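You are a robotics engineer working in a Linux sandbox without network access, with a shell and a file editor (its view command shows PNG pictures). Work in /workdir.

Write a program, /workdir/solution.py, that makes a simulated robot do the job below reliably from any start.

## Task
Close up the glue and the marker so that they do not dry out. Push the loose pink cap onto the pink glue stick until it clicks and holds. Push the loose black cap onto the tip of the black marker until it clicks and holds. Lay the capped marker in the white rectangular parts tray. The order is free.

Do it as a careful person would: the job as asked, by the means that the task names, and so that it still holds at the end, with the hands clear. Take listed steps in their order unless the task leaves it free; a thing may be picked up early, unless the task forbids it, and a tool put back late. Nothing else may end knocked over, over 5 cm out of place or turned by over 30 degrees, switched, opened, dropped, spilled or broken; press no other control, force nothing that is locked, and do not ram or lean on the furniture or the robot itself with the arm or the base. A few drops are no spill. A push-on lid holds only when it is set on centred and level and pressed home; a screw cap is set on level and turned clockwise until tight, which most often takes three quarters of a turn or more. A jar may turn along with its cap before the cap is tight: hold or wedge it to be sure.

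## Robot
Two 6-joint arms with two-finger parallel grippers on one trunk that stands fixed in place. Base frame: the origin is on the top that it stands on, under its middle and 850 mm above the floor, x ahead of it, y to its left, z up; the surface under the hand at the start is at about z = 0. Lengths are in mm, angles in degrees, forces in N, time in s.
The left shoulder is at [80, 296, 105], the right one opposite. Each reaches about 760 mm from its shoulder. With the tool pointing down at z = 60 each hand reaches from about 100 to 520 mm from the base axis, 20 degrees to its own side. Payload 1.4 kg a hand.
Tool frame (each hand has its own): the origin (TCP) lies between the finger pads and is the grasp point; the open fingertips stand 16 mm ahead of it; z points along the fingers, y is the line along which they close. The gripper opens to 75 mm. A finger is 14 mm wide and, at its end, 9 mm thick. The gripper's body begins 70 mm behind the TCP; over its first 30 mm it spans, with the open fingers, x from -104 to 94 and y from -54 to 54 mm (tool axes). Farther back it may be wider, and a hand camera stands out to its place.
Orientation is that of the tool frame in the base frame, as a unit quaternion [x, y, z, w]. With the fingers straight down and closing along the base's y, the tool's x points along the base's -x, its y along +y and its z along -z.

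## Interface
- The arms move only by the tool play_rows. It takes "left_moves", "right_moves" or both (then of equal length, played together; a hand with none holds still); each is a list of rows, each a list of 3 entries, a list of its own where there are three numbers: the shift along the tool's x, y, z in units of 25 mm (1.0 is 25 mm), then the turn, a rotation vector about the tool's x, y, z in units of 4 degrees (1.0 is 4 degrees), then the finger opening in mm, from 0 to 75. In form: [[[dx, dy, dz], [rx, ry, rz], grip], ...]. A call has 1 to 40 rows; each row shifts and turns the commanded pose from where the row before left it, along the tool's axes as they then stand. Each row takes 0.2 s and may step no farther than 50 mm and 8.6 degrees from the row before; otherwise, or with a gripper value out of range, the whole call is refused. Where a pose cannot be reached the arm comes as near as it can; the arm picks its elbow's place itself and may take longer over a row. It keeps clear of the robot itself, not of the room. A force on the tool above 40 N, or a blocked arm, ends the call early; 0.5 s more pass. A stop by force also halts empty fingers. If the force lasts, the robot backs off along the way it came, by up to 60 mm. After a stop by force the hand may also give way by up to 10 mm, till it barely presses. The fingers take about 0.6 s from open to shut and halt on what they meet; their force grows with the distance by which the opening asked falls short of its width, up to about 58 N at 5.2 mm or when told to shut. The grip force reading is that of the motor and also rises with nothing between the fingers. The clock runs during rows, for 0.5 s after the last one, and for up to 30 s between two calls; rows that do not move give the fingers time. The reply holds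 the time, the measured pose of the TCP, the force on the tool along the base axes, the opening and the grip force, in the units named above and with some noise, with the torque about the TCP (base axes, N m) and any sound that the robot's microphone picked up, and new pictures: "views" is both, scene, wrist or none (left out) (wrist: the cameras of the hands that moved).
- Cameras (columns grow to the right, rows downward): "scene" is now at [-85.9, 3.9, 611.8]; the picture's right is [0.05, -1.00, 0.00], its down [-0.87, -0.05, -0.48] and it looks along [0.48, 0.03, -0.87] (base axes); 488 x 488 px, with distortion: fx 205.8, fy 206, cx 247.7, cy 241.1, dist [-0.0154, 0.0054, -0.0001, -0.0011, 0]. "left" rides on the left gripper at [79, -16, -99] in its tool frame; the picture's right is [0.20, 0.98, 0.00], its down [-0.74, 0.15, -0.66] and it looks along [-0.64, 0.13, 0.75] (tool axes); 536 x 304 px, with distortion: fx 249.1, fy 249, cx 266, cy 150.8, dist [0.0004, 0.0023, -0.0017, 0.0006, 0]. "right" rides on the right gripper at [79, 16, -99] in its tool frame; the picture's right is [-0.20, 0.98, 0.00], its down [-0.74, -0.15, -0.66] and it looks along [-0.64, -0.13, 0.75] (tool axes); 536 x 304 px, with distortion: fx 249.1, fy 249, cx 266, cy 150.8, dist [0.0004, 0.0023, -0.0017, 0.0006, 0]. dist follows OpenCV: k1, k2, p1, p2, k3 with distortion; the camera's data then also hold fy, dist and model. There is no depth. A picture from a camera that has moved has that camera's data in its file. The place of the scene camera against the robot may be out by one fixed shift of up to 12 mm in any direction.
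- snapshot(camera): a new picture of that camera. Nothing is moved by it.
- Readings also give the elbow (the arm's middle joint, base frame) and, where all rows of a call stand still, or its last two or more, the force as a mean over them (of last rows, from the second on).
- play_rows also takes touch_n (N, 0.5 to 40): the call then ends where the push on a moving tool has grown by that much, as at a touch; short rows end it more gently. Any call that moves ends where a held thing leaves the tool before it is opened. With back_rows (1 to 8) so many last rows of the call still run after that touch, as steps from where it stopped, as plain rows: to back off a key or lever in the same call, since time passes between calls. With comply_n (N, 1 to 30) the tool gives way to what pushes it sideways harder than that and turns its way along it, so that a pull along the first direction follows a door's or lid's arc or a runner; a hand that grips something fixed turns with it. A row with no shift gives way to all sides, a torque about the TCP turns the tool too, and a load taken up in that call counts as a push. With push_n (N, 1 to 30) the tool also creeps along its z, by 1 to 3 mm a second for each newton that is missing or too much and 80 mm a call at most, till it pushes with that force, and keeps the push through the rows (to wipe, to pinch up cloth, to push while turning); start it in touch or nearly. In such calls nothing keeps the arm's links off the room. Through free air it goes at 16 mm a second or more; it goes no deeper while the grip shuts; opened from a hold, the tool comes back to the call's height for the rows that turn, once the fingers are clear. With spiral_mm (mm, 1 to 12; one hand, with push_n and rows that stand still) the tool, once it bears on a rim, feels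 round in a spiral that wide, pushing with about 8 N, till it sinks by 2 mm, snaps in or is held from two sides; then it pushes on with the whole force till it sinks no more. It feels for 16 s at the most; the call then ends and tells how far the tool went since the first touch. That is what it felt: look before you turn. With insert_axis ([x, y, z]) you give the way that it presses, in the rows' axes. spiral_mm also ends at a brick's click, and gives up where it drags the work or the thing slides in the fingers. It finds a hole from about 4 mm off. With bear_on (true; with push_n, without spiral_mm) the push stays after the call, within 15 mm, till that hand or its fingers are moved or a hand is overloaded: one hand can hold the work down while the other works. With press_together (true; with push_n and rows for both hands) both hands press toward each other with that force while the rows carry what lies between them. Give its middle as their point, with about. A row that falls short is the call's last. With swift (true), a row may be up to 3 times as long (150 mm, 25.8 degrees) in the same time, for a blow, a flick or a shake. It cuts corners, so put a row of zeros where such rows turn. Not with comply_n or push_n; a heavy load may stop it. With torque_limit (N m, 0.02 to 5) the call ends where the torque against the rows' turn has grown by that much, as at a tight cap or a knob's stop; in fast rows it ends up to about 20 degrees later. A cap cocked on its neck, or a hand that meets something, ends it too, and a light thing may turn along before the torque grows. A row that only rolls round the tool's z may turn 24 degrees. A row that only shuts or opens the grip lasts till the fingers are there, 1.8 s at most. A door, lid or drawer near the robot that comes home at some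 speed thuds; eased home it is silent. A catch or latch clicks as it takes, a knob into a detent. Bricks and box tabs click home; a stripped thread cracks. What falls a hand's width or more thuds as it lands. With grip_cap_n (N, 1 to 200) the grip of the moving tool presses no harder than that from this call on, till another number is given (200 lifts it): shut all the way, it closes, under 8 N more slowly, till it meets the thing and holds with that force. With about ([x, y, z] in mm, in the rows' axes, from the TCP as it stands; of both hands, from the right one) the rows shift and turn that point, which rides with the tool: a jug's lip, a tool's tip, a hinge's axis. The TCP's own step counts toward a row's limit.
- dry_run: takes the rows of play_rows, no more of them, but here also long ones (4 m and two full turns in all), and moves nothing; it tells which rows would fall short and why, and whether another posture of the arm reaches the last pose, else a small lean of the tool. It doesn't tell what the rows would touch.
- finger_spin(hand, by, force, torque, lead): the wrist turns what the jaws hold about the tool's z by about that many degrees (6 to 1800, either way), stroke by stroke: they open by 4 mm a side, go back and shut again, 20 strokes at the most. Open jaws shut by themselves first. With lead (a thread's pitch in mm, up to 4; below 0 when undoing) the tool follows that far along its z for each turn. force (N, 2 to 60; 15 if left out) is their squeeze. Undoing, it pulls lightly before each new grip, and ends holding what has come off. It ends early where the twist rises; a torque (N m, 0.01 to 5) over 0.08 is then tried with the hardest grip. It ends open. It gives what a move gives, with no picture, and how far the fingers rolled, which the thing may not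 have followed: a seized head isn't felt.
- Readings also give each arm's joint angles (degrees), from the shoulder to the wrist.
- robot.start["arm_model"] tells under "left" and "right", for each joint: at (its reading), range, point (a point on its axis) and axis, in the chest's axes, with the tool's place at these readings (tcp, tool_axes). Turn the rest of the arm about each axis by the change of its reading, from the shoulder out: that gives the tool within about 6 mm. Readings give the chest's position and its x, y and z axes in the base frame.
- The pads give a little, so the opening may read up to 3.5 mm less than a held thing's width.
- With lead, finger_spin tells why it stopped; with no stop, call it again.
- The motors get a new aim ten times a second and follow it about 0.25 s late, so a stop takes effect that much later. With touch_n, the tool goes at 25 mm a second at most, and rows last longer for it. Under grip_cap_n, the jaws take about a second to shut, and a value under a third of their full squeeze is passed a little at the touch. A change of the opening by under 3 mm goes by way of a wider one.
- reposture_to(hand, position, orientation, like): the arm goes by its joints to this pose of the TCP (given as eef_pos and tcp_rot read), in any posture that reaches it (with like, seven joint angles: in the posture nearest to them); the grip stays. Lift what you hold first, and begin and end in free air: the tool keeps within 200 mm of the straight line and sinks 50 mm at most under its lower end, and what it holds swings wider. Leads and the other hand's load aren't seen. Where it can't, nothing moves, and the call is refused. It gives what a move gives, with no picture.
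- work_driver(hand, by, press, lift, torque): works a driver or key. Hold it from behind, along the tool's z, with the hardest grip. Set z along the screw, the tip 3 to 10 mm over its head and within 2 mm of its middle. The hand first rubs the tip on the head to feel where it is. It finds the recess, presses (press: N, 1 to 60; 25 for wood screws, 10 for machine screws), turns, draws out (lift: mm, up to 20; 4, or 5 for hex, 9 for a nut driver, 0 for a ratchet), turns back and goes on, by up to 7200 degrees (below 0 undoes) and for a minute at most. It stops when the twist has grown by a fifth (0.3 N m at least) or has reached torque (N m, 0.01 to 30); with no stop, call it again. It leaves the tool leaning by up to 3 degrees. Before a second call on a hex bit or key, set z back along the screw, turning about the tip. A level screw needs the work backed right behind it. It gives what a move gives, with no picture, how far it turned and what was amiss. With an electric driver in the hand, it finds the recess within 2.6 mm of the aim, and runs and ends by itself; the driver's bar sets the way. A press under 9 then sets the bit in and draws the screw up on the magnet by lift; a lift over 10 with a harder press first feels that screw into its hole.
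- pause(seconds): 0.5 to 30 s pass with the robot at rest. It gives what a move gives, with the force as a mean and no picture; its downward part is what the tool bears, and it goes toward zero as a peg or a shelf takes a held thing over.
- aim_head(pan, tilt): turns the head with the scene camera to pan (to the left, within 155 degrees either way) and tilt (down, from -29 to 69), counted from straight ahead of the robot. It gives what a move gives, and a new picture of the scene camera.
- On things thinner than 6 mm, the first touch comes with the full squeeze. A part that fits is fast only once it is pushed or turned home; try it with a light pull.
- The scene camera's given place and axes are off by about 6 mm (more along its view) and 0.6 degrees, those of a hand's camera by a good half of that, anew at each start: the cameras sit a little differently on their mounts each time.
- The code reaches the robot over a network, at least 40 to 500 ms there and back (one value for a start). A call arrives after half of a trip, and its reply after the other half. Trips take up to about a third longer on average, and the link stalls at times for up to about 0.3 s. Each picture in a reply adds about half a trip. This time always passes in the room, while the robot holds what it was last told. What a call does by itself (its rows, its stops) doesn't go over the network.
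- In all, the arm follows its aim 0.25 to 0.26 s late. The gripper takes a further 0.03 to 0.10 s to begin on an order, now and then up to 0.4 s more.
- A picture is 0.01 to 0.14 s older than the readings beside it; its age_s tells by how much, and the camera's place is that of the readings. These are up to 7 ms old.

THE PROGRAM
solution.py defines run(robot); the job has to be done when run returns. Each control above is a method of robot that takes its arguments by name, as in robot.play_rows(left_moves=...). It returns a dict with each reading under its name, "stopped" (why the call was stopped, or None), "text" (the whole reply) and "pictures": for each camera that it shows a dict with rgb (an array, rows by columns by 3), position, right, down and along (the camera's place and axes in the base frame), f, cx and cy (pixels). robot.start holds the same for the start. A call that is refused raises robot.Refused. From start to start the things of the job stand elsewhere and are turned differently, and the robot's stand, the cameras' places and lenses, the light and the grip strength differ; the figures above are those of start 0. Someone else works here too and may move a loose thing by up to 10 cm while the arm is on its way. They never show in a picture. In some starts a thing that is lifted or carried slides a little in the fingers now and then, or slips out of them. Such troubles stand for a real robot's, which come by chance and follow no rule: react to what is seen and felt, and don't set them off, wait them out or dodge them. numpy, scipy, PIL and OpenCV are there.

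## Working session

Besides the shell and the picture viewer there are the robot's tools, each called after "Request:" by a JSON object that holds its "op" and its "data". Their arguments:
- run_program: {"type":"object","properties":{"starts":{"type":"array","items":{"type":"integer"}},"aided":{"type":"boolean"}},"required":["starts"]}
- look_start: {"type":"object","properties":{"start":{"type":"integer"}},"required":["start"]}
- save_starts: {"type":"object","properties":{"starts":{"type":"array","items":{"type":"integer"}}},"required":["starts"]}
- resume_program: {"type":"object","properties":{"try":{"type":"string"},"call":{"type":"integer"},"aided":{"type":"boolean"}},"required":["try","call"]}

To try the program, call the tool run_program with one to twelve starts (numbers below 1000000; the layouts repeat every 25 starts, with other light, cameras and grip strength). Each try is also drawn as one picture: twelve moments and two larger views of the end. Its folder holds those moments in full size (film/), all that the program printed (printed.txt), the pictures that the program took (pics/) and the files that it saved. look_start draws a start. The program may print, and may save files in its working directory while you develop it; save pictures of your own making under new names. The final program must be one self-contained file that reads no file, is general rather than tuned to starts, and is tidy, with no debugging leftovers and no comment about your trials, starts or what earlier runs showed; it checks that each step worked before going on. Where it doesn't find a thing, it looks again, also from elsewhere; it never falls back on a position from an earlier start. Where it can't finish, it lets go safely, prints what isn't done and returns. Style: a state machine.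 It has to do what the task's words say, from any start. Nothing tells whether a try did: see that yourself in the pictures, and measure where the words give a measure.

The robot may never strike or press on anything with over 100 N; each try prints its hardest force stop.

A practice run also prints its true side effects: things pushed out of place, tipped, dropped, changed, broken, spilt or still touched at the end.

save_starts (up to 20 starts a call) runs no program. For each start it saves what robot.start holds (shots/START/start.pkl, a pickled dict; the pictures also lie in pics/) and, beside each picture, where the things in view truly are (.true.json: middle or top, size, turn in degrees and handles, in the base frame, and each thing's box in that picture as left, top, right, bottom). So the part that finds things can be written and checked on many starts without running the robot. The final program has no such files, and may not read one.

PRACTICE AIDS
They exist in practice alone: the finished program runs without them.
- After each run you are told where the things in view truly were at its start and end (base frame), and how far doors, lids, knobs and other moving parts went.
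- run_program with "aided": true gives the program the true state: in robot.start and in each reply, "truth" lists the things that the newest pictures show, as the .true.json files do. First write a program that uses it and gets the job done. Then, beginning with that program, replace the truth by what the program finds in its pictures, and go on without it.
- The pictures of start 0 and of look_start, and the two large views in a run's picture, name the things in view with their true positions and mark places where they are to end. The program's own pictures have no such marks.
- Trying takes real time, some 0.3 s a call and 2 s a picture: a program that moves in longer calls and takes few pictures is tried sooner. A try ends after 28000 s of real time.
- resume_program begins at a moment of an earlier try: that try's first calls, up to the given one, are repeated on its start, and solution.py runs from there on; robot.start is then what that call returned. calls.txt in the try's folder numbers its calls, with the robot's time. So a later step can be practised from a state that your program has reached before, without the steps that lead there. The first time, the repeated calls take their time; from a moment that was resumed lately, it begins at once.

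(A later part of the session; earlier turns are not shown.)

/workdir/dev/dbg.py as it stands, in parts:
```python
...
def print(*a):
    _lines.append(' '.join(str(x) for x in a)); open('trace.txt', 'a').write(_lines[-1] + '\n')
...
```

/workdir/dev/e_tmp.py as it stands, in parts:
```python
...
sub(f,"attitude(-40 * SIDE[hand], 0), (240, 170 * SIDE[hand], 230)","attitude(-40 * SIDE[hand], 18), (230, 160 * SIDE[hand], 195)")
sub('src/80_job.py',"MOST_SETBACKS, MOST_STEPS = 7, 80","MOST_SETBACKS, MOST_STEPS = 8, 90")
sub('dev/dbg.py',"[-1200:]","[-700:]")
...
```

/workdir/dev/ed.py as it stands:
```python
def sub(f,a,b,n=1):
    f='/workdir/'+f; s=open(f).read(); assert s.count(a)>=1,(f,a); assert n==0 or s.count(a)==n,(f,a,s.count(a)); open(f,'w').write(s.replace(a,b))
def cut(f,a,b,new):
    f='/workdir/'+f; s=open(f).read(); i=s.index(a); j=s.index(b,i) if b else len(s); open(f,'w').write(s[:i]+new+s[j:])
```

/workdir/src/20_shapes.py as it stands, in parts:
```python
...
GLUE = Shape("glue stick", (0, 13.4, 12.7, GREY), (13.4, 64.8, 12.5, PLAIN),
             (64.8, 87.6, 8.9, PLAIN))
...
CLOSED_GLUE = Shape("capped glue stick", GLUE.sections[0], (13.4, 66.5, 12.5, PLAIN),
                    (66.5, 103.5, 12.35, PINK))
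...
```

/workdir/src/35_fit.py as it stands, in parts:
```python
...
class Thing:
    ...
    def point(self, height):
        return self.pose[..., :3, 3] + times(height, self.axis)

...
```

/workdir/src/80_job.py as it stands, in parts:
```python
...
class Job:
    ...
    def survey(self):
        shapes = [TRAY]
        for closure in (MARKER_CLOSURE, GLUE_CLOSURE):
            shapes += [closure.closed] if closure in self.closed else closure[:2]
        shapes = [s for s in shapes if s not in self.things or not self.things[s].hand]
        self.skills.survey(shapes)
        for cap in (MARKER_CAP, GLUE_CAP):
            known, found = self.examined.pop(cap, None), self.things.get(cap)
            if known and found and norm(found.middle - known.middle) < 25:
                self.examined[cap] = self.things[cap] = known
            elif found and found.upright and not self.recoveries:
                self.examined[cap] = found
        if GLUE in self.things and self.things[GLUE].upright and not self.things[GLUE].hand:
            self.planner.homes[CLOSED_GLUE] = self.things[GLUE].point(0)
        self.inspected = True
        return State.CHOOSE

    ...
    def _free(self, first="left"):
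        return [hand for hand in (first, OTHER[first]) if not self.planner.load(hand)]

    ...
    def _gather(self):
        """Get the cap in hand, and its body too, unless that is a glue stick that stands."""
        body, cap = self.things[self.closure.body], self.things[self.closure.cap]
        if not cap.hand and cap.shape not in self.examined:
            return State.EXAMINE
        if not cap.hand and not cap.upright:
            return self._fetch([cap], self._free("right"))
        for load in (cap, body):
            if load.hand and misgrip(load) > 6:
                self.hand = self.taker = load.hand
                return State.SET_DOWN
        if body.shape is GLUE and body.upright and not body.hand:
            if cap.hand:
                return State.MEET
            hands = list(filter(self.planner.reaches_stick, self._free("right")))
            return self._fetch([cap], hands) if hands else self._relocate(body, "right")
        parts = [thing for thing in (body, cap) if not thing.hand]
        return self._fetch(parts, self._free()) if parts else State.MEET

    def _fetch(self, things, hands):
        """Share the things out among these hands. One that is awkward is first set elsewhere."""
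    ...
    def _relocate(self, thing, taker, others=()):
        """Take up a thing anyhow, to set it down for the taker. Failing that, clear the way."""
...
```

```bash
cd /workdir; cat src/00_head.py src/50_arm.py src/55_rig.py src/60_space.py
```

```text
"""Cap the glue stick and the marker, and lay the capped marker in the parts tray.

The head camera finds the things. The hand cameras then measure them against the fingers, by
fitting their outlines, and steer each grasp and each cap. Lengths are in mm, angles in degrees.
"""

import collections
import contextlib
import enum
import itertools
import re

import cv2
import numpy as np
from scipy.spatial import cKDTree
from scipy.spatial.transform import Rotation

# ---------------------------------------------------------------- arms

DOWN = np.diag([-1.0, 1.0, -1.0])
LINK, ELBOW = 55.0, 100.0  # radius of the arm round its spine, and of its elbow's housing
STIFFNESS = np.array([300.0, 300.0, 300.0, 22.0, 12.0, 12.0])  # of the joints, N m per radian


def attitude(yaw, pitch=0.0, lean=0.0):
    """Fingers down, camera at the back as seen along yaw; pitch tips the fingers forward."""
    return about(Z, yaw) @ about(-Y, pitch) @ about(X, lean) @ DOWN


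def spin(axis, radians):
    return Rotation.from_rotvec(np.outer(radians, axis))


def angle_about(axis, a, b):
    return np.arctan2(np.cross(a, b) @ axis, dot(a, b) - (a @ axis) * (b @ axis))


class Chain:
    """Kinematics of one arm: a base joint, three parallel joints, a tilt and a roll."""

    def __init__(self, model, chest):
        used = [i for i, (low, high) in enumerate(model["range"]) if high > low]
        self.zero = np.array(model["at"], float)[used]
        self.range = np.array(model["range"], float)[used]
        self.points = np.array(model["point"], float)[used] + chest
        self.axes = unit(np.array(model["axis"], float)[used])
        u, _, vt = np.linalg.svd(np.array(model["tool_axes"], float).T)
        self.home = frame(u @ vt, np.array(model["tcp"]) + chest)
        self.base = self.points[0] * (1, 1, 0)
        self.crossing = self.points[4] - across(self.points[4] - self.points[5], self.axes[5])

    def _moves(self, angles):
        """How each link has moved from where the model shows it."""
        moves = [np.eye(4)]
        for point, axis, angle in zip(self.points, self.axes, np.transpose(angles - self.zero)):
            moves.append(moves[-1] @ pinned(about(axis, angle), point, point))
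        return moves[1:]

    def pose(self, angles):
        return self._moves(angles)[-1] @ self.home

    def spine(self, angles):
        """Points along the middle of the base, the upper arm, the forearm and the wrist."""
        _, shoulder, elbow, wrist, tilt, _ = map(carry, self._moves(angles), self.points)
        centres = [a + share * (b - a) for a, b in ((shoulder, elbow), (elbow, wrist))
                   for share in (0.25, 0.5, 0.75, 1.0)]
        return np.stack([0 * shoulder + self.base + 50 * Z, shoulder] + centres + [tilt], -2)

    def outreach(self, angles):
        """How far the wrist is out from the zone over the base where the arm loses its way."""
        moves = self._moves(angles)
        outward = moves[0][..., :3, :3] @ unit(across(self.crossing - self.base, Z))
        return dot(carry(moves[4], self.crossing) - self.base, outward) - 35

    def braced(self, pose, point, force):
        """The command under which the soft joints stay at pose and push with a force (N).

        The force and the point where it acts are given in the tool frame.
        """
        angles = self.solve(pose)[0][0]
        place, push = carry(pose, point), pose[:3, :3] @ force
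        torques = [np.cross(move[:3, :3] @ axis, (place - carry(move, at)) / 1000) @ push
                   for move, axis, at in zip(self._moves(angles), self.axes, self.points)]
        strained = angles + np.degrees(torques / STIFFNESS)
        return pose @ inverse(self.pose(angles)) @ self.pose(strained)

    def solve(self, poses):
        """Joint angles for each pose, and the degrees left to the nearest joint limit."""
        move = np.reshape(poses, (-1, 4, 4)) @ inverse(self.home)
        base, shoulder, elbow, wrist, _, _ = self.points
        up, side, _, _, tilt_axis, roll_axis = self.axes
        goal = carry(move, self.crossing)
        swing = angle_about(up, self.crossing - base, goal - base)
        goal = spin(up, -swing).apply(goal - base) + base
        rest = spin(up, -swing) * Rotation.from_matrix(move[:, :3, :3])
        pointing = rest.apply(roll_axis)
        sense = np.sign(np.cross(tilt_axis, roll_axis) @ side)
        tilt = sense * (np.arcsin((pointing @ side).clip(-1, 1)) - np.arcsin(roll_axis @ side))
        pitch = angle_about(side, spin(tilt_axis, tilt).apply(roll_axis), pointing)
        roll = angle_about(roll_axis, side,
                           (spin(tilt_axis, -tilt) * spin(side, -pitch) * rest).apply(side))
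        span = goal - spin(side, pitch).apply(self.crossing - wrist) - shoulder
        upper, fore = elbow - shoulder, wrist - elbow
        cosine = (dot(span, span) - upper @ upper - fore @ fore) / (2 * norm(upper) * norm(fore))
        bent = angle_about(side, upper, fore)
        bend = np.sign(bent) * np.arccos(cosine.clip(-1, 1)) - bent
        lift = angle_about(side, upper + spin(side, bend).apply(fore), span)
        angles = self.zero + np.degrees([swing, lift, bend, pitch - lift - bend, tilt, roll]).T
        middle = self.range.mean(1)
        angles = (angles - middle + 180) % 360 - 180 + middle
        room = np.minimum(angles - self.range[:, 0], self.range[:, 1] - angles).min(1)
        straight = np.degrees(np.arccos(cosine.clip(-1, 1))) - 60 * (cosine - 1).clip(0)
        return angles, np.min([room, straight - 15, self.outreach(angles) / 3], axis=0)


def hand_points(hand, opening):
    """Points on the outside of a hand, in its tool frame."""
    points = []
    for z in (17, 10, 2, -8, -20, -34, -48, -62):
        far = np.interp(z, (-62, -45, -20, 17), (-100, -60, -34, -8))
        thick = np.interp(z, (-50, -11, 17), (25, 9, 5))
        for x in np.linspace(7, far, int((7 - far) / 16) + 2):
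            out = opening / 2 + thick * (1 if z > -12 else max(0.4, 1 + x / 100))
            points += [(x, s * y, z) for s in (1, -1) for y in (opening / 2, out)]
    points += itertools.product(np.linspace(-104, 12, 7), np.linspace(-54, 54, 7), [-66])
    points += itertools.product(np.linspace(-104, 12, 4), np.linspace(-54, 54, 4), [-95])
    for x, y, z in itertools.product((62, 79, 96), (-18, 0, 18), (-84, -118)):
        points.append((x, y - 16 * SIDE[hand], z))
    points += itertools.product((0, 20, 40), [-16 * SIDE[hand]], (-104, -122))
    for angle, z in itertools.product(range(0, 360, 45), (-125, -160, -195)):
        points.append(heading(angle) * 36 + (-44, 0, z))
    return np.array(points, float)


HELD_BACK = 6.0  # the shortfall that shows the tool to have met something


class Setback(Exception):
    """A step did not work out."""


class Blocked(Setback):
    """A hand has no free way to where it is wanted, and has not moved."""


def line(start, goal, step=40.0, sweep=7.0):
    """Poses in even steps along the straight way from start to goal."""
    count = max(norm(goal[:3, 3] - start[:3, 3]) / step,
                norm(turn_vector(goal[:3, :3] @ start[:3, :3].T)) / sweep)
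    count = int(count) + 1
    return [between(start, goal, (i + 1) / count) for i in range(count)]


class Rig:
    """The robot's arms and cameras, with what was last asked of them and last read."""

    def __init__(self, robot):
        self.robot, self.reply = robot, robot.start
        chest = np.array(robot.start["chest position"], float)
        self.chains = {hand: Chain(robot.start["arm_model"][hand], chest) for hand in HANDS}
        self.command = {hand: self.tool(hand) for hand in HANDS}
        self.grip = {hand: min(self.opening(hand), 75.0) for hand in HANDS}
        self.mounts = dict.fromkeys(HANDS)
        self.errors = {hand: np.zeros(6) for hand in HANDS}
        self.clicked = False

    def tool(self, hand):
        return frame(Rotation.from_quat(self.reply[hand + "_tcp_rot"]).as_matrix(),
                     self.reply[hand + "_eef_pos"])

    def true_tool(self, hand):
        return erred(self.tool(hand), self.errors[hand])

    def opening(self, hand):
        return float(self.reply[hand + "_opening"])

    def _listen(self, reply):
        for sound in re.findall("snap|click|pop", reply.get("heard", "")):
            self.clicked = sound != "pop"
        return reply

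    def view(self, camera):
        picture = self._listen(self.robot.snapshot(camera=camera))["pictures"][camera]
        if camera not in HANDS:
            return View(picture)
        return View(picture, camera, self.tool(camera), self.mounts[camera], self.opening(camera))

    def play(self, paths):
        """Lead each hand through its poses; a hand with fewer waits at its last."""
        count = max(len(path) for path in paths.values())
        for first in range(0, count, 40):
            self.reply = self.robot.play_rows(**{
                hand + "_moves": [self._row(hand, path[min(i, len(path) - 1)])
                                  for i in range(first, min(first + 40, count))]
                for hand, path in paths.items()})
            self._listen(self.reply)
            if self.reply["stopped"] or "out of reach" in self.reply["text"]:
                self.command.update({hand: self.tool(hand) for hand in paths})
                raise Setback(f"a move ended early ({self.reply['stopped'] or 'out of reach'})")

    def _row(self, hand, pose):
        step = inverse(self.command[hand]) @ pose
        self.command[hand] = pose
        return [(step[:3, 3] / 25).tolist(), (turn_vector(step[:3, :3]) / 4).tolist(),
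                float(self.grip[hand])]

    def move(self, hand, *poses, step=35.0):
        legs = zip((self.command[hand], *poses), poses)
        self.play({hand: [pose for start, goal in legs for pose in line(start, goal, step)]})

    def set_grip(self, hand, opening):
        self.grip[hand] = opening
        self.play({hand: [self.command[hand]]})

    def aimed(self, hand, goal):
        """The command that brings the true tool to goal."""
        return self.command[hand] @ inverse(self.true_tool(hand)) @ goal

    def steer(self, hand, goal, within=1.0, step=12.0):
        """Bring the true tool to goal, making up for what the soft joints fall short.

        Where something holds the tool back, it is left there without pushing. Returns how far
        it fell short.
        """
        plain = self.aimed(hand, goal)
        for attempt in range(3):
            self.move(hand, self.aimed(hand, goal), step=step)
            miss = goal[:3, 3] - self.true_tool(hand)[:3, 3]
            if norm(miss) < within or (attempt and norm(miss) > HELD_BACK):
                break
        if norm(miss) > within + 1.2:
            self.move(hand, shifted(plain, -miss))
        return norm(miss)

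    def lower(self, hand, depth):
        """Sink the tool in short steps by depth, or till the table holds it back or bears it."""
        heights, forces = [self.tool(hand)[2, 3]], [self.reply[hand + "_wrist_force"][2]]
        for _ in range(depth // 2):
            self.move(hand, shifted(self.command[hand], -2 * Z))
            heights.append(self.tool(hand)[2, 3])
            forces.append(self.reply[hand + "_wrist_force"][2])
            held_back = len(heights) > 2 and heights[-3] - heights[-1] < 1.3
            if held_back or forces[-1] > min(forces) + 12:
                self.move(hand, shifted(self.command[hand], 2 * Z))
                return


# ---------------------------------------------------------------- free space
# A margin of 1 is ample room; at 0 there is none.

AMPLE_ANGLE, AMPLE_GAP = 14.0, 25.0  # to a joint's limit, to an obstacle
VOXELS = np.stack(np.meshgrid(np.arange(100, 621, 8.0), np.arange(-520, 521, 8.0),
                              np.arange(4, 160, 10.0), indexing="ij"), -1)
# Points on the robot's pole and on the plates that its arms stand on.
STAND = np.array([(-5 - 0.21 * z, 0, z) + np.interp(z, (60, 140), (56, 26)) * heading(angle)
                  for z in range(0, 520, 12) for angle in range(0, 360, 20)]
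                 + [(x, side * y, 8) for x in range(20, 91, 14) for y in range(200, 401, 14)
                    for side in SIDE.values()])
SPHERE = np.array([np.sqrt(1 - z * z) * heading(137.5 * i) + z * Z
                   for i, z in enumerate(np.linspace(-0.98, 0.98, 60))])


class Clutter:
    """Where other things may stand: as high as their outlines in the head's pictures allow.

    Red parts lie flat and the green pallet is low; what is blue or dark may be tall.
    """

    def __init__(self):
        self.marked = np.zeros(VOXELS.shape[:3], bool)

    def update(self, sight, things):
        red, green, blue = np.moveaxis(sight.view.even, -1, 0)
        dark = sight.view.even.max(2) < 0.3
        tall = np.select([red > 1.6 * green + 0.1, green > 1.4 * blue + 0.1,
                          dark | (blue > 1.4 * red + 0.1)], [8.0, 58.0, 160.0]).astype(np.float32)
        for thing in things:
            tall[sight.view.covered(thing.surface(), 8)] = 0
        tall = cv2.morphologyEx(tall * (1 - sight.hidden), cv2.MORPH_CLOSE, np.ones((21, 21)))
        pixels = sight.view.project(VOXELS)
        seen = sight.shows(pixels)
        self.marked[seen] = (sample(tall, pixels) > VOXELS[..., 2])[seen]
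        for thing in things:
            self.marked[thing.distance(VOXELS[:, :, 0]) < 28] = False

    def points(self):
        return VOXELS[np.logical_and.accumulate(self.marked, axis=2)]


def nearest(tree, points, limit=50):
    """For each set of points, the least distance to those of a tree, up to a limit."""
    return tree.query(points, distance_upper_bound=limit)[0].min(-1).clip(None, limit)


def narrowed(margin, judge):
    """The margins, lowered by a costlier judge of those that still leave room."""
    live = np.flatnonzero(margin > 0)
    if len(live):
        margin[live] = np.minimum(margin[live], judge(live))
    return margin


class Space:
    """The room that one arm has. points ride on its tool; those marked low may near the table.

    failures are the tool poses at which a step went wrong before.
    """

    def __init__(self, chain, points, low, obstacles, failures=()):
        self.chain, self.points, self.low, self.tree = chain, points, low, cKDTree(obstacles)
        self.failures = failures

    def clearance(self, angles):
        """The least gap between the arm and anything else, for each set of joint angles."""
        points = carry(self.chain.pose(angles), self.points)
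        to_base = np.maximum(norm((points - self.chain.base)[..., :2]) - 55, points[..., 2] - 160)
        return np.min([nearest(self.tree, points), points[:, ~self.low, 2].min(1), to_base.min(1),
                       nearest(self.tree, self.chain.spine(angles)[:, 5:], 100) - LINK,
                       self.chain.outreach(angles)], axis=0)

    def reach(self, *stages):
        """The margin to the joints' limits over some stages, each a stack of poses."""
        return np.min([self.chain.solve(poses)[1] for poses in stages], axis=0) / AMPLE_ANGLE

    def narrow(self, margin, *stages):
        """The margins, lowered by the reach, the clearance and the failures at these stages."""
        margin = np.minimum(margin, self.reach(*stages))
        for poses in stages:
            narrowed(margin, lambda i: self.clearance(self.chain.solve(poses[i])[0]) / AMPLE_GAP)
        for failure in self.failures:
            apart = carry(np.array(stages), 150 * np.eye(3)) - carry(failure, 150 * np.eye(3))
            margin -= 0.4 * np.exp(-(apart ** 2).sum((2, 3)).min(0) / 100 ** 2)
        return margin


class Pair:
    """The room that the two arms leave each other, and each other's cameras."""

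    def __init__(self, rig, openings):
        self.chains, self.eyes = rig.chains, {hand: rig.mounts[hand][:3, 3] for hand in HANDS}
        self.trees = {hand: cKDTree(hand_points(hand, openings[hand])) for hand in HANDS}

    def _gap(self, hand, poses, points, limit=50):
        return nearest(self.trees[hand], carry(inverse(poses[hand]), points), limit)

    def clearance(self, poses):
        spines = {hand: chain.spine(chain.solve(poses[hand])[0])
                  for hand, chain in self.chains.items()}
        gaps = [self._gap("right", poses, carry(poses["left"], self.trees["left"].data)),
                norm(spines["left"][:, None] - spines["right"][:, :, None]).min((1, 2)) - 2 * LINK]
        gaps += [self._gap(hand, poses, spines[OTHER[hand]], 100) - LINK for hand in HANDS]
        return np.min(gaps, axis=0)

    def sight(self, poses, target, axis):
        """The margin by which both cameras see a point on an axis, from above and two sides."""
        rays = {hand: carry(poses[hand], self.eyes[hand]) - target for hand in HANDS}
        sides = [unit(across(ray, axis)) for ray in rays.values()]
        margins = [norm(np.cross(*sides)) / 0.4 - 1]
        for hand, ray in rays.items():
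            way = target[..., None, :] + np.linspace(0.15, 1, 16)[:, None] * ray[:, None]
            margins += [unit(ray)[:, 2] / 0.33, self._gap(OTHER[hand], poses, way) / 8 - 0.5]
        return np.min(margins, axis=0)
```

```bash
cd /workdir; ls runs | tail -8; ls runs/041 2>/dev/null | head -20; grep -r "each other's way" runs/*/*/printed.txt | awk -F: '{print $1}' | uniq -c | tail -40
```

```text
041_start1021
041_start1022
041_start1023
042_start1014
043_start127
043_start131
043_start137
043_start138grep: runs/*/*/printed.txt: No such file or directory
```

```bash
cd /workdir; ls dev; cat dev/build.py; cat dev/tr.py
```

```text
a2.py
base.py
bench.pkl
bench.py
build.py
cam.py
dbg.py
dims.py
drop.py
e1.py
e2.py
e3.py
e4.py
e5.py
e6.py
e7.py
e8.py
e9.py
e_tmp.py
ed.py
ends.py
fb.py
fing.py
fing2.py
fuzz.py
kin.py
lg.py
lint.py
mkdrop.py
mkres.py
mont.py
res.py
rf.py
rp.py
sim.py
t1.py
t10.py
t11.py
t12.py
t13.py
t14.py
t15.py
t2.py
t20.py
t21.py
t22.py
t23.py
t24.py
t25.py
t26.py
t27.py
t3.py
t30.py
t31.py
t32.py
t33.py
t34.py
t35.py
t36.py
t37.py
t38.py
t39.py
t4.py
t40.py
t41.py
t42.py
t43.py
t44.py
t45.py
t46.py
t47.py
t48.py
t49.py
t5.py
t50.py
t51.py
t52.py
t53.py
t54.py
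t55.py
t56.py
t57.py
t58.py
t59.py
t6.py
t60.py
t61.py
t62.py
t63.py
t64.py
t65.py
t66.py
t67.py
t68.py
t7.py
t70.py
t71.py
t72.py
t72b.py
t73.py
t74.py
t75.py
t8.py
t9.py
tools.py
topple.py
tr.py
zf.py
import sys, glob
files = sorted(glob.glob('/workdir/src/*.py')) + ['/workdir/dev/%s.py' % a for a in sys.argv[1:]]
open('/workdir/solution.py', 'w').write(''.join(open(f).read() for f in files).rstrip('\n') + '\n')
# compact trace: python tr.py RUN START [from-fit to-fit] [v]
import sys,re,glob,ast
L=open(glob.glob(f'/workdir/runs/{sys.argv[1]}_start{sys.argv[2]}/trace.txt')[0]).read().splitlines()
verbose='v' in sys.argv; A=[x for x in sys.argv if x!='v']
a,b=(int(A[3]),int(A[4])) if len(A)>3 else (-1,9999)
n=-1;o='';last='';seen={}
AB={'black cap':'bc','pink cap':'pc','glue stick':'gs','marker':'mk','capped marker':'CM','capped glue stick':'CG','tray':'tr'}
for l in L:
    l=l.strip()
    m=re.match(r'fit (\d+) \[(.*?)\] (\S+) (.*?) [lr]\[',l)
    if m:
        n=int(m[1]); l='#%s %s'%(m[1],re.sub(r'0\.(\d\d)',r'\1',m[4]))
        if not verbose: last='#%s'%m[1]; continue
    if l.startswith('found'):
        cam,rest=l[6:].split(' ',1); t=''
        for name,merit,mid,ax in ast.literal_eval(rest):
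            old=seen.get(name); up=abs(ax[2])>.7
            if (old is None and name!='tray') or (old and (max(abs(x-y) for x,y in zip(old[0],mid))>20 or old[1]!=up)):
                t+=' %s%.2f(%d,%d%s)'%(AB[name],merit,mid[0],mid[1],'' if up else ' ax%.1f,%.1f'%tuple(ax[:2]))
            seen[name]=(mid,up)
        if a<=n<=b: o+=' <'+cam[0]+t+'>'
        continue
    if not a<=n<=b: continue
    if l.startswith(('creep','lower')):
        if verbose: o+=' '+l[0]+l[6:].replace(' ','/')
        continue
    if l.startswith(('before','mount')) or (not verbose and l.startswith(('mouth','press','pull','reach'))): continue
    if l.startswith(('press','pull')): l=re.sub(r'array|\s+|\[\[.*','',l)
    l=re.sub(r'\s+',' ',l).replace('mouth ','M').replace('array','').replace("'",'').replace(', ',',').replace('stopped in row','row').replace('None [heard: ','[')
    for k in sorted(AB,key=len,reverse=True): l=l.replace('the '+k,AB[k]).replace(k,AB[k])
    l=re.sub(r'^[A-Z_]+: ','!! ',l)
    if l.isupper() and not l.startswith('M['):
        if last: o+=' '+last; last=''
        if l in('CHOOSE','SURVEY','HAND_OVER'): continue
        o+=(' ' if l in('RECOVER','SLIDE_ON','PRESS') else '\n')+l
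    else: o+=' | '+l[:80]
print(o)
```

```bash
cd /workdir; grep -r "each other's way" runs/0[34]*/printed.txt | awk -F: '{print $1}' | uniq -c | tail -40; ls -d runs/03[3-9]* | wc -l; cat dev/dbg.py | head -120
```

```text
      1 runs/030_start55/printed.txt
      1 runs/030_start60/printed.txt
      1 runs/031_start76/printed.txt
      1 runs/031_start82/printed.txt
      1 runs/038_start102/printed.txt
      1 runs/038_start94/printed.txt
      2 runs/041_start1014/printed.txt
      1 runs/041_start1021/printed.txt
      1 runs/043_start131/printed.txt
      1 runs/043_start137/printed.txt
39

import pickle, time
np.set_printoptions(precision=2, suppress=True, linewidth=200)
def drawfit(F, v, s=2, size=(200, 170), gamma=0.8, label=''):
    view = F.views[v]; allp = []
    for (vv, t), (points, edges, normals, w) in F.found.items():
        if vv != v or not len(points): continue
        px = view.project(carry(F.placed[t].pose, points), F._eye(F.tools, v))
        good = (np.abs(((px-edges)*normals).sum(1)) < 1.1) & (w > .2)
        allp += list(zip(px, good))
    P = np.array([a[0] for a in allp]) if allp else np.array([[268, 152.]])
    c = ((P.min(0)+P.max(0))/2).clip(0, view.size)
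    wh = np.array(size).astype(int)
    o = np.round(c-wh/2).astype(int)
    im = cv2.copyMakeBorder((255*(view.rgb[..., ::-1]/255)**gamma).astype(np.uint8), 300, 300, 300, 300, 0)[o[1]+300:o[1]+300+wh[1], o[0]+300:o[0]+300+wh[0]]
    im = cv2.resize(im, None, fx=s, fy=s, interpolation=cv2.INTER_CUBIC)
    for p, g in allp:
        cv2.circle(im, tuple(int(round(a)) for a in (p-o+.5)*s-.5), 1, (0, 255, 0) if g else (255, 0, 0), -1)
    cv2.putText(im, label, (3, 14), 0, 0.5, (0, 255, 255), 1)
    return im
def truth(r, name):
    for th in r.get('truth', []):
        if th['name'] == name: return th
FITS = []
_fit_init = Fit.__init__
def _logged(self, views, things, doubt, errors, *a, **k):
    t0 = time.time()
    errors0 = {h: e.copy() for h, e in errors.items()}
    _fit_init(self, views, things, doubt, errors, *a, **k)
    n = len(FITS); FITS.append(0)
    print('  fit', n, [t.shape.name for t in things], doubt, ' '.join('%s%d:%.2f/%d' % (h[0], t, s, self.count[h, t]) for (h, t), s in self.support.items()),
          ' '.join('%s%s' % (h[0], e.round(1)) for h, e in self.errors.items()), '%.1fs' % (time.time()-t0))
    for v in range(len(views)):
        cv2.imwrite('fit%03d%s.png' % (n, views[v].hand[0]), drawfit(self, v, label='%d %s' % (n, views[v].hand)))
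    pickle.dump(dict(views=[dict(rgb=v.rgb.astype(np.uint8), f=v.focus[0], fy=v.focus[1], cx=v.centre[0], cy=v.centre[1], dist=v.dist, position=v.pose[:3, 3], right=v.pose[:3, 0], down=v.pose[:3, 1], along=v.pose[:3, 2], hand=v.hand, tool=v.tool, mount=v.mount, opening=v.opening) for v in views],
                     things=[(t.shape.name, t.pose, t.hand) for t in things], doubt=doubt, errors=errors0, out=[(t.shape.name, t.pose, t.hand) for t in self.things], out_errors=self.errors,
                     others=[(t.shape.name, t.pose, t.hand) for t in self.others]), open('fit%03d.pkl' % n, 'wb'))
Fit.__init__ = _logged
LOG = []; LIMIT = [1100]
_play = Rig.play
def _play_logged(self, paths, *a, **k):
    try: _play(self, paths, *a, **k)
    finally:
        r = {key: v for key, v in self.reply.items() if key != 'pictures'}
        LOG.append((r, {h: p.copy() for h, p in self.command.items()}, list(paths)))
        pickle.dump(LOG, open('log.pkl', 'wb'))
        extra = [l for l in r['text'].split('\n') if not l.startswith(('left', 'right', 'chest', 'head', 'time_s', 'stops so far', 'stopped in'))]
        if r['time_s'] > LIMIT[0]: raise SystemExit
        if extra or r['stopped']: print('  !', r['time_s'], r['stopped'], extra)
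Rig.play = _play_logged
def _after(cls, name, note):
    f = getattr(cls, name)
    def g(self, *a, **k):
        out = f(self, *a, **k); note(self, out, *a, **k); return out
    setattr(cls, name, g)
def _before(cls, name, note):
    f = getattr(cls, name)
    def g(self, *a, **k):
        note(self, *a, **k); return f(self, *a, **k)
    setattr(cls, name, g)
for _s in State:
    if _s is not State.DONE: _before(Job, _s.name.lower(), lambda self, n=_s.name: print(n))
CAM = ['']
_before(Skills, '_sight', lambda self, c: CAM.__setitem__(0, c))
_after(Skills, '_settle', lambda self, m, *a: print("  found", CAM[0], [(t.shape.name, round(float(m[s]), 2), t.middle.round().tolist(), t.axis.round(1).tolist()) for s, t in self.things.items() if s in m]))
_after(Planner, 'grasp', lambda self, p, t, h, usable=True: print('  plan' if usable else '  anyhow', round(float(p.margin), 2), t.shape.name, h[0], 's%d' % slant(t, p.pose)))
_after(Planner, 'setting', lambda self, p, h, *a: print('  plan', round(float(p.margin), 2), p.pose[:3, 3].round(), 'tilt', angle_between((p.pose @ self.load(h).pose)[:3, 2], Z).round(), 's%d' % slant(self.load(h), np.eye(4))))
_after(Planner, 'laying', lambda self, p, h: print('  plan', round(float(p.margin), 2), p.pose[:3, 3].round()))
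_after(Planner, 'meeting', lambda self, p, c, **k: print('  reach' if k else '  plan', round(float(p.margin), 2), [q[:3, 3].round() for q in p.pose.values()], [round(float(slant(self.things[s], np.eye(4)))) for s in c[:2] if self.things[s].hand]))
def _m(self, c):
    m = self._mouth(c); return np.round([m[0], norm(m[1]), m[2]], 1)
_after(Skills, '_gauge', lambda self, n, c, *a: print('  mouth', _m(self, c)))
_after(Skills, '_nudge', lambda self, n, c, *a: print('  creep', *_m(self, c)[:2]))
_after(Skills, '_ease', lambda self, n, g: print('  press', self.rig.clicked, [self.rig.reply[h + '_wrist_force'] for h in g]))
_after(Fit, 'hollowness', lambda self, v, h: print('  hollow', len(FITS) - 1, h, round(v or 0, 2)))
_after(Job, 'lay', lambda self, s: s is State.CHOOSE and print('  spare', round(float(Tray.spare(Thing(CLOSED_MARKER, inverse(self.things[TRAY].pose) @ self.things[CLOSED_MARKER].pose))), 1)))
_after(Job, 'run', lambda self, _: print('end', 'DONE' if len(self.closures) == 2 else 'FAILED', 't%d' % self.skills.rig.reply['time_s']))
_after(Rig, 'steer', lambda self, m, *a, **k: m > 4.5 and print('  short', round(float(m), 1)))
_lower = Rig.lower
def _lower_logged(self, hand, depth):
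    n, z = len(LOG), self.tool(hand)[2, 3]; _lower(self, hand, depth)
    for r, _, _ in LOG[n:]:
        print('  lower', round(z - r[hand + '_eef_pos'][2], 1), r[hand + '_wrist_force'][2]); z = r[hand + '_eef_pos'][2]
Rig.lower = _lower_logged
import builtins
_lines = []
def print(*a):
    _lines.append(' '.join(str(x) for x in a)); open('trace.txt', 'a').write(_lines[-1] + '\n')
_run = run
def run(robot):
    try: _run(robot)
    except SystemExit: print('end TIME')
    finally:
        builtins.print(' | '.join(l[:45] for l in _lines if not l.startswith((' ', 'mount')) and not l.isupper())[-400:])
```

```bash
cd /workdir/dev; for a in "038 102" "038 94" "043 131" "043 137" "031 76" "031 82"; do echo "== $a"; set -- $a; grep -B14 "each other's way" ../runs/$1_start$2/trace.txt | grep -v "^  fit" | cut -c1-170 | tail -9; done; cat ../runs/041_start1014/printed.txt ../runs/041_start1021/printed.txt
```

```text
== 038 102
RECOVER
SURVEY
  found scene [('pink cap', 1.02, [264.0, -149.0, 18.0], [0.0, 0.0, 1.0]), ('tray', 0.97, [483.0, 183.0, 6.0], [0.0, 0.0, 1.0]), ('glue stick', 0.82, [283.0, 30.0, 44.0],
CHOOSE
MEET
  plan 0.72 [array([299., -56., 105.]), array([190., -60., 140.])] [28, 104]
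  mouth [137.3  27.1  12.1]
SLIDE_ON
SLIDE_ON: the hands are in each other's way
== 038 94
  lower 3.5 1.0
CHOOSE
MEET
  plan 0.75 [array([270., -16.,  93.]), array([166.,   1., 133.])] [30, 94]
  mouth [163.3  35.   16.7]
  mouth [159.7   3.5   2. ]
  mouth [126.6   7.3   3.6]
SLIDE_ON
SLIDE_ON: the hands are in each other's way
== 043 131
  lower 1.5 0.9
  lower 2.8 0.0
CHOOSE
MEET
  plan 0.81 [array([272., 215., 110.]), array([174., 174., 147.])] [30, 98]
  mouth [143.2  46.4   8.6]
  mouth [141.2  10.3   3.4]
SLIDE_ON
SLIDE_ON: the hands are in each other's way
== 043 137
  mouth [89.5  2.   0.8]
  creep 89.2 1.5
  mouth [89.4  1.9  0.3]
SLIDE_ON: the hands are in each other's way
--
  mouth [132.8  20.2  16.5]
  mouth [114.    1.4   0.6]
SLIDE_ON
SLIDE_ON: the hands are in each other's way
== 031 76
  lower 0.7 0.7
  lower 3.0 0.4
CHOOSE
MEET
  plan 0.69 [array([309., 215., 102.]), array([319., 135., 180.])] [38, 97]
  mouth [158.8  22.7   3.1]
  mouth [137.1  15.3   3.7]
SLIDE_ON
SLIDE_ON: the hands are in each other's way
== 031 82
  lower 0.8 0.9
  lower 1.7 0.5
CHOOSE
MEET
  plan 0.61 [array([336., 213.,  95.]), array([351., 132., 175.])] [28, 101]
  mouth [157.1  13.2   7.8]
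  mouth [147.1   4.2   3.2]
SLIDE_ON
SLIDE_ON: the hands are in each other's way
SLIDE_ON: the hands are in each other's way
HAND_OVER: a move ended early (stopped in row 10 (right hand): the force on the tool passed its limit at 40 N (the readings are from after the stop) (hand on the other arm); the commanded pose is now the measured one)
SLIDE_ON: the hands are in each other's way
PICK: the marker is not where it was expected
SLIDE_ON: the hands are in each other's way
```

```bash
cd /workdir/dev; cat > /tmp/e.py <<'EOF'
from ed import *
sub('src/80_job.py', """        if GLUE in self.things and self.things[GLUE].upright and not self.things[GLUE].hand:
            self.planner.homes[CLOSED_GLUE] = self.things[GLUE].point(0)
""", """        if not self.planner.homes and GLUE in self.things and self.things[GLUE].upright:
            self.planner.homes = dict.fromkeys((GLUE, CLOSED_GLUE), self.things[GLUE].point(0))
""")
sub('src/80_job.py', """            hands = list(filter(self.planner.reaches_stick, self._free("right")))
            return self._fetch([cap], hands) if hands else self._relocate(body, "right")
""", """            hands = list(filter(self.planner.reaches_stick, self._free("right")))
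            if hands:
                return self._fetch([cap], hands)
            self.planner.homes.pop(GLUE, None)
            return self._relocate(body, "right")
""")
EOF
PYTHONPATH=.:$PYTHONPATH python /tmp/e.py; cd ..; python dev/build.py; python dev/lint.py; cd dev; timeout 400 python fuzz.py 5 240 2>&1 | tail -8
```

```text
unused def prepare 1953
unused def choose 1993
unused def press 2121
unused def lay 2130
unused def recover 2140
unused def give_up 2150
long []
(0.05, 'gone', 'notdone', '') 8
(0.1, '', 'done', '') 27
(0.1, '', 'notdone', '') 15
(0.1, 'gone', 'notdone', '') 5
(0.2, '', 'notdone', '') 42
(0.2, 'gone', 'notdone', '') 9
(0.3, '', 'notdone', '') 28
(0.3, 'gone', 'notdone', '') 4
```

```bash
cd /workdir; cat src/10_geometry.py src/20_shapes.py src/40_find.py
```

```text
# ---------------------------------------------------------------- geometry
# Poses are 4 x 4 matrices. Most helpers also take stacks of poses, vectors or angles.

X, Y, Z = np.eye(3)
HANDS = ("left", "right")
OTHER = {"left": "right", "right": "left"}
SIDE = {"left": 1.0, "right": -1.0}


def norm(v):
    return np.linalg.norm(v, axis=-1)


def unit(v):
    return v / (norm(v)[..., None] + 1e-12)


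def dot(a, b):
    return (a * b).sum(-1)


def times(numbers, v):
    return np.asarray(numbers, float)[..., None] * v


def across(v, axis):
    """The part of v that is square to a unit axis."""
    return v - times(dot(v, axis), axis)


def turn(rotvec):
    """Rotation matrix of a rotation vector in degrees."""
    rotvec = np.radians(np.asarray(rotvec, float))
    if rotvec.ndim == 1:
        return cv2.Rodrigues(rotvec)[0]
    return Rotation.from_rotvec(rotvec).as_matrix()


def about(axis, degrees):
    return turn(times(degrees, axis))


def turn_vector(rot):
    return Rotation.from_matrix(rot).as_rotvec(degrees=True)


def angle_between(a, b):
    return np.degrees(np.arctan2(norm(np.cross(a, b)), dot(a, b)))


def turn_between(a, b):
    """The shortest rotation that takes direction a to direction b."""
    return about(unit(np.cross(a, b)), angle_between(a, b))


def heading(degrees):
    return times(np.cos(np.radians(degrees)), X) + times(np.sin(np.radians(degrees)), Y)


def bearing(v):
    return np.degrees(np.arctan2(v[..., 1], v[..., 0]))


def frame(rot, pos):
    pose = np.zeros(np.broadcast_shapes(np.shape(rot)[:-2], np.shape(pos)[:-1]) + (4, 4))
    pose[..., :3, :3], pose[..., :3, 3], pose[..., 3, 3] = rot, pos, 1
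    return pose


def offset(shift):
    return frame(np.eye(3), shift)


def axis_frame(axis, pos, toward=(0.1, 0.3, 0.9)):
    """A pose whose z is the given axis and whose x leans to the given side."""
    x = unit(across(np.asarray(toward, float), axis))
    return frame(np.stack([x, np.cross(axis, x), axis], -1), pos)


def inverse(pose):
    return np.linalg.inv(pose)


def carry(pose, points):
    """One point, or a list of points, moved by each pose."""
    points = np.asarray(points, float)
    moved = points @ np.swapaxes(pose[..., :3, :3], -1, -2)
    return moved + (pose[..., :3, 3] if points.ndim == 1 else pose[..., None, :3, 3])


def pinned(rot, point, place):
    """The pose with this rotation that brings one of its points to a place."""
    return frame(rot, place - rot @ np.asarray(point, float))


def shifted(pose, shift):
    return offset(shift) @ pose


def swung(pose, rot, pivot):
    """The pose turned by rot about a point."""
    return pinned(rot, pivot, pivot) @ pose


def between(a, b, share):
    rot = turn(share * turn_vector(b[:3, :3] @ a[:3, :3].T))
    return frame(rot @ a[:3, :3], a[:3, 3] + share * (b[:3, 3] - a[:3, 3]))


# ---------------------------------------------------------------- the things

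# How a surface looks: white, dark, pink, grey, or lighter than what lies beside it.
PLAIN, DARK, PINK, GREY, LIGHT = range(5)


class Shape:
    """A round solid: a stack of (start, end, radius, look) along its own z.

    A cap's z runs from its mouth to its closed end, a body's from its foot to its tip.
    """

    def __init__(self, name, *sections):
        self.name = name
        self.sections = sections
        self.length = max(s[1] for s in sections)
        self.radius = max(s[2] for s in sections)
        self.barrel = max(s[1] for s in sections if s[2] > self.radius - 1)  # where it narrows

    def outline(self, eye, spacing=2.0):
        """Points, tangents, outward directions and looks of the edges seen from eye."""
        reach, facing = np.hypot(*eye[:2]), np.arctan2(eye[1], eye[0])
        parts = []

        def add(angle, radius, height, out, look):
            angle, height = np.broadcast_arrays(angle, height)
            radial = np.column_stack([np.cos(angle), np.sin(angle), 0 * angle])
            points = radial * radius + np.outer(height, Z)
            if out == 0:
                tangent, outward = np.tile(Z, (len(angle), 1)), radial
            else:
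                tangent, outward = np.cross(Z, radial), np.tile(Z * out, (len(angle), 1))
            parts.append((points, tangent, outward, np.full(len(angle), look)))

        for i, (start, end, radius, look) in enumerate(self.sections):
            half = np.arccos(min(radius / reach, 1.0))
            if end - start > 2.5:
                heights = np.linspace(start + 1, end - 1, max(2, int((end - start) / spacing)))
                for sign in (1, -1):
                    add(facing + sign * half, radius, heights, 0, look)
            for height, out in ((start, -1), (end, 1)):
                beside = self.sections[i + out] if 0 <= i + out < len(self.sections) else None
                arc = np.linspace(-0.85, 0.85, int(4 + 2.6 * radius / spacing))
                if beside is None or beside[2] < radius - 0.6:
                    face_seen = (eye[2] - height) * out > 0
                    if face_seen:
                        add(facing + np.pi + arc * (np.pi - half), radius, height, out, look)
                    if look == PLAIN or not face_seen:
                        add(facing + arc * half, radius, height, out, look)
                elif look != PLAIN and beside[3] != look:
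                    add(facing + arc * half, radius, height, out, look)
        return [np.concatenate(column) for column in zip(*parts)]

    def hides(self, eye, points, grow=0.0):
        """Which of the points the solid hides from eye."""
        ray = eye - points
        a = (ray[:, :2] ** 2).sum(1) + 1e-9
        b = (ray[:, :2] * points[:, :2]).sum(1)
        rise = np.where(np.abs(ray[:, 2]) < 1e-6, 1e-6, ray[:, 2])
        hidden = np.zeros(len(points), bool)
        for start, end, radius, _ in self.sections:
            gap = b * b - a * ((points[:, :2] ** 2).sum(1) - (radius + grow) ** 2)
            root = np.sqrt(np.maximum(gap, 0))
            low, high = np.sort([(start - grow - points[:, 2]) / rise,
                                 (end + grow - points[:, 2]) / rise], axis=0)
            enter = np.maximum(np.maximum((-b - root) / a, low), 0)
            hidden |= (gap > 0) & (enter < np.minimum((-b + root) / a, high))
        return hidden

    def distance(self, points):
        """How far the points are from the solid."""
        radial = np.hypot(points[..., 0], points[..., 1])
        gaps = []
        for start, end, radius, _ in self.sections:
            a, b = radial - radius, np.abs(points[..., 2] - (start + end) / 2) - (end - start) / 2
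            gaps.append(np.hypot(a.clip(0), b.clip(0)) + np.maximum(a, b).clip(None, 0))
        return np.min(gaps, axis=0)

    def surface(self):
        """A coarse set of points on the solid."""
        return np.array([heading(angle) * radius + height * Z
                         for start, end, radius, _ in self.sections
                         for height in np.linspace(start, end, int((end - start) / 12) + 2)
                         for angle in range(0, 360, 60)])


class Tray:
    """A flat open box, with its x along its length and its origin under its middle."""

    name, length = "tray", 12.0
    OUTER, INNER, FLOOR = np.array([75.0, 55.0]), np.array([71.0, 51.0]), 4.0

    def outline(self, eye):
        """The edges of the rim's top, and of the floor where a wall shows its inner face."""
        parts = []
        for way, sign in itertools.product((0, 1), (1, -1)):
            side, along, half = sign * np.eye(3)[way], np.eye(3)[1 - way], self.INNER[way]
            edges = [(half, self.length, -1), (self.OUTER[way], self.length, 1)]
            if eye @ side < half - 20:
                edges.append((half, self.FLOOR, 1))
            steps = np.arange(10 - self.INNER[1 - way], self.INNER[1 - way] - 9, 5)
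            parts += [(side * reach + along * step + height * Z, along, side * out, LIGHT)
                      for reach, height, out in edges for step in steps]
        return [np.array(column) for column in zip(*parts)]

    def hides(self, _eye, points, _grow=0.0):
        return np.zeros(len(points), bool)

    def distance(self, points):
        beyond = np.abs(points) - (*self.OUTER, self.length)
        return norm(beyond.clip(0)) + beyond.max(-1).clip(None, 0)

    def surface(self):
        return self.outline(Z)[0]

    @classmethod
    def spare(cls, thing):
        """The least gap between the walls and a thing that lies in the tray's frame."""
        along = np.abs(thing.axis[..., :2])
        extent = thing.shape.length / 2 * along + thing.shape.radius * along[..., ::-1]
        return (cls.INNER - np.abs(thing.middle[..., :2]) - extent).min(-1)


GLUE = Shape("glue stick", (0, 13.4, 12.7, GREY), (13.4, 64.8, 12.5, PLAIN),
             (64.8, 87.6, 8.9, PLAIN))
GLUE_CAP = Shape("pink cap", (0, 37, 12.35, PINK))
CLOSED_GLUE = Shape("capped glue stick", GLUE.sections[0], (13.4, 66.5, 12.5, PLAIN),
                    (66.5, 103.5, 12.35, PINK))
MARKER = Shape("marker", (0, 30.2, 7.7, PLAIN), (30.2, 50.1, 7.8, DARK), (50.1, 93, 7.7, PLAIN),
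               (93, 108.2, 4.1, PLAIN), (108.2, 116.8, 1.8, DARK))
MARKER_CAP = Shape("black cap", (0, 35, 7.6, DARK))
CLOSED_MARKER = Shape("capped marker", *MARKER.sections[:3], (93, 128, 7.6, DARK))
TRAY = Tray()


# ---------------------------------------------------------------- finding things on the table

CELL = 3.0
GROUND = np.stack(np.meshgrid(np.arange(-60, 700, CELL), np.arange(-480, 540, CELL), [8.0],
                              indexing="ij"), -1)[:, :, 0]
COLOUR = {PLAIN: (1.0,) * 3, GREY: (0.62,) * 3, DARK: (0.2,) * 3, PINK: (1.22, 0.47, 0.6)}


def unlike(seen, expected):
    """From 0 to 1, how much two colours differ; both are relative to the table's."""
    red, green, blue = np.moveaxis(seen - expected, -1, 0)
    return np.minimum(np.sqrt(((red + green + blue) / 1.2) ** 2 + ((red - green) / 0.7) ** 2
                              + ((blue - green) / 0.28) ** 2), 1.0)


class Sight:
    """A picture of the table, searched for things. hidden marks the pixels that show the robot."""

    def __init__(self, view, hidden):
        self.view, self.eye, self.hidden = view, view.pose[:3, 3], hidden.astype(np.float32)
        pixels = view.project(GROUND)
        self.open = self.shows(pixels)
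        plan = sample(view.even, pixels)
        table = self.open & (plan.mean(2) > 0.6) & (np.ptp(plan, axis=2) < 0.2)
        weight = table[..., None].astype(np.float32)
        self.level = ((cv2.blur(plan * weight, (61, 61)) + 0.02)
                      / (cv2.blur(weight, (61, 61))[..., None] + 0.02))
        self.plan = plan / self.level

    def shows(self, pixels):
        return self.view.inside(pixels) & (sample(self.hidden, pixels) < 0.5)

    def find(self, shape):
        """Likely poses of a shape as (merit, thing), the best first; a merit of 1 is perfect."""
        if shape is TRAY:
            return self._find_tray()
        start, end, _, look = max((s for s in shape.sections if s[3] != PLAIN),
                                  key=lambda s: (s[3] == PINK, s[1] - s[0]))
        key = (start + end) / 2
        found = []
        for cell in self._blobs(look):
            for upright in (True, False):
                height = key if upright else shape.radius
                ray = GROUND[cell] - self.eye
                place = self.eye + ray * (height - self.eye[2]) / ray[2]
                best = np.zeros(3)
                for shifts, yaws in (((-4, 0, 4), range(0, 360, 8)), (range(-4, 5, 2), (-3, 0, 3))):
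                    yaws = [0] if upright else yaws
                    trials = best + list(itertools.product(shifts, shifts, yaws))
                    axes = np.tile(Z, (len(trials), 1)) if upright else heading(trials[:, 2])
                    feet = place + trials * (1, 1, 0) - key * axes
                    merit = self._merit(shape, feet, axes, self.level[cell])
                    i = merit.argmax()
                    best = trials[i]
                found.append((merit[i], Thing(shape, axis_frame(axes[i], feet[i]))))
        return sorted(found, key=lambda entry: -entry[0])

    def _blobs(self, look):
        """Cells at the middle of small dark or pink patches."""
        red, green, blue = np.moveaxis(self.plan, -1, 0)
        if look == PINK:
            mark = np.minimum(red - green, 4 * (blue - green)).clip(0, 1)
        else:
            mark = (1 - self.plan.max(2)).clip(0, 1)
        near = cv2.GaussianBlur(mark, (0, 0), 1.8)
        far = cv2.GaussianBlur(mark, (0, 0), 7)
        peak = (near - far) * self.open * (far < 0.4)
        cells = np.argwhere((peak >= cv2.dilate(peak, np.ones((5, 5)))) & (peak > 0.1))
        return sorted(map(tuple, cells), key=lambda cell: far[cell] - peak[cell])[:30]

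    def _merit(self, shape, feet, axes, level):
        """How well the colours on and round the shape fit, for each foot and axis."""
        ray = unit(self.eye - feet - shape.length / 2 * axes)
        front = unit(across(ray, axes))
        side = np.cross(axes, front)
        on, expected, leeway, weights, beside = [], [], [], [], []
        for start, end, radius, look in shape.sections:
            count = int((end - start) / 8) + 1
            angles = (-45, 0, 45) if radius > 5 else (0,)
            if radius > 8.5 and look != PINK:  # it stands out from the table by its shaded flanks
                angles = (-60, -30, 0, 30, 60)
            for height in start + (np.arange(count) + 0.5) * (end - start) / count:
                centre = feet + height * axes
                beside += [centre + sign * (radius + 6) * side for sign in (1, -1)]
                for angle in np.radians(angles):
                    normal = front * np.cos(angle) + side * np.sin(angle)
                    shade = np.interp(normal[:, 2], (-1, 0, 0.6, 1), (0.3, 0.65, 0.8, 1.1))
                    on.append(centre + radius * normal)
                    expected.append(times(shade, np.array(COLOUR[look])))
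                    leeway.append(1.4 if look == PINK else 1.0)
                    weights.append(count ** -0.5)
        onward, facing = unit(across(axes, ray)), np.abs(dot(axes, ray))
        for height, sign, section in ((0, -1, 0), (shape.length, 1, -1)):
            reach = sign * (6 + facing * shape.sections[section][2])
            beyond = feet + height * axes + times(reach, onward)
            beside += [beyond - 4 * side, beyond + 4 * side]
        on, beside = (sample(self.view.even, self.view.project(p)) / level for p in (on, beside))
        expected, leeway, weights = np.array(expected), np.array(leeway)[:, None], np.array(weights)
        expected = times((on.sum(-1) / expected.sum(-1)).clip(1 / leeway, leeway), expected)
        gain = weights @ (unlike(on, 1.0) - unlike(on, expected))
        return gain / (weights @ unlike(expected, 1.0)) - (unlike(beside, 0.97) ** 2).mean(0)

    def _find_tray(self):
        """The tray shows as a thin dark rectangle round a light floor."""
        grey = self.plan.mean(2)
        lines = cv2.morphologyEx(grey, cv2.MORPH_BLACKHAT, np.ones((5, 5))).clip(0, 0.12) / 0.12
        lines *= self.open
        floor = np.interp(grey, (0.8, 1.0), (0, 1)) * (np.ptp(self.plan, axis=2) < 0.2)
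        cells = (np.indices((67, 67, 1)).transpose(1, 2, 3, 0)[:, :, 0] - (33, 33, 0)) * CELL
        rim, found = (Tray.OUTER + Tray.INNER) / 2, []
        for yaw in range(0, 180, 3):
            local = (cells @ about(Z, yaw))[..., :2]
            walls = [np.exp(-0.5 * ((sign * local[..., way] - rim[way]) / 2.5) ** 2)
                     * (np.abs(local[..., 1 - way]) < rim[1 - way])
                     for way in (0, 1) for sign in (1, -1)]
            inside = 1.0 * (np.abs(local) < rim - 8).all(-1)
            merit = np.mean([np.sqrt(cv2.filter2D(lines, -1, wall / wall.sum()).clip(0))
                             for wall in walls], axis=0) ** 1.5
            merit *= cv2.filter2D(floor, -1, inside / inside.sum())
            cell = np.unravel_index(merit.argmax(), merit.shape)
            found.append((merit[cell], Thing(TRAY, frame(about(Z, yaw), GROUND[cell] * (1, 1, 0)))))
        return sorted(found, key=lambda entry: -entry[0])
```

```bash
cd /workdir; python dev/build.py; grep -n "homes" solution.py; grep -c "pickle\|truth" solution.py; python -c "import ast;ast.parse(open('solution.py').read());print('ok')"; cp solution.py bak/solution_044.py; rm -rf bak/src_044; cp -r src bak/src_044; ls runs | tail -3
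```

```text
1242:        self.homes = {}  # where the things that have a place of their own are set down
1396:        home, leash = (self.homes[shape], 100) if shape in self.homes else ((290, 40, 0), 1200)
1969:        if not self.planner.homes and GLUE in self.things and self.things[GLUE].upright:
1970:            self.planner.homes = dict.fromkeys((GLUE, CLOSED_GLUE), self.things[GLUE].point(0))
2044:            self.planner.homes.pop(GLUE, None)
0
ok
043_start131
043_start137
043_start138
```

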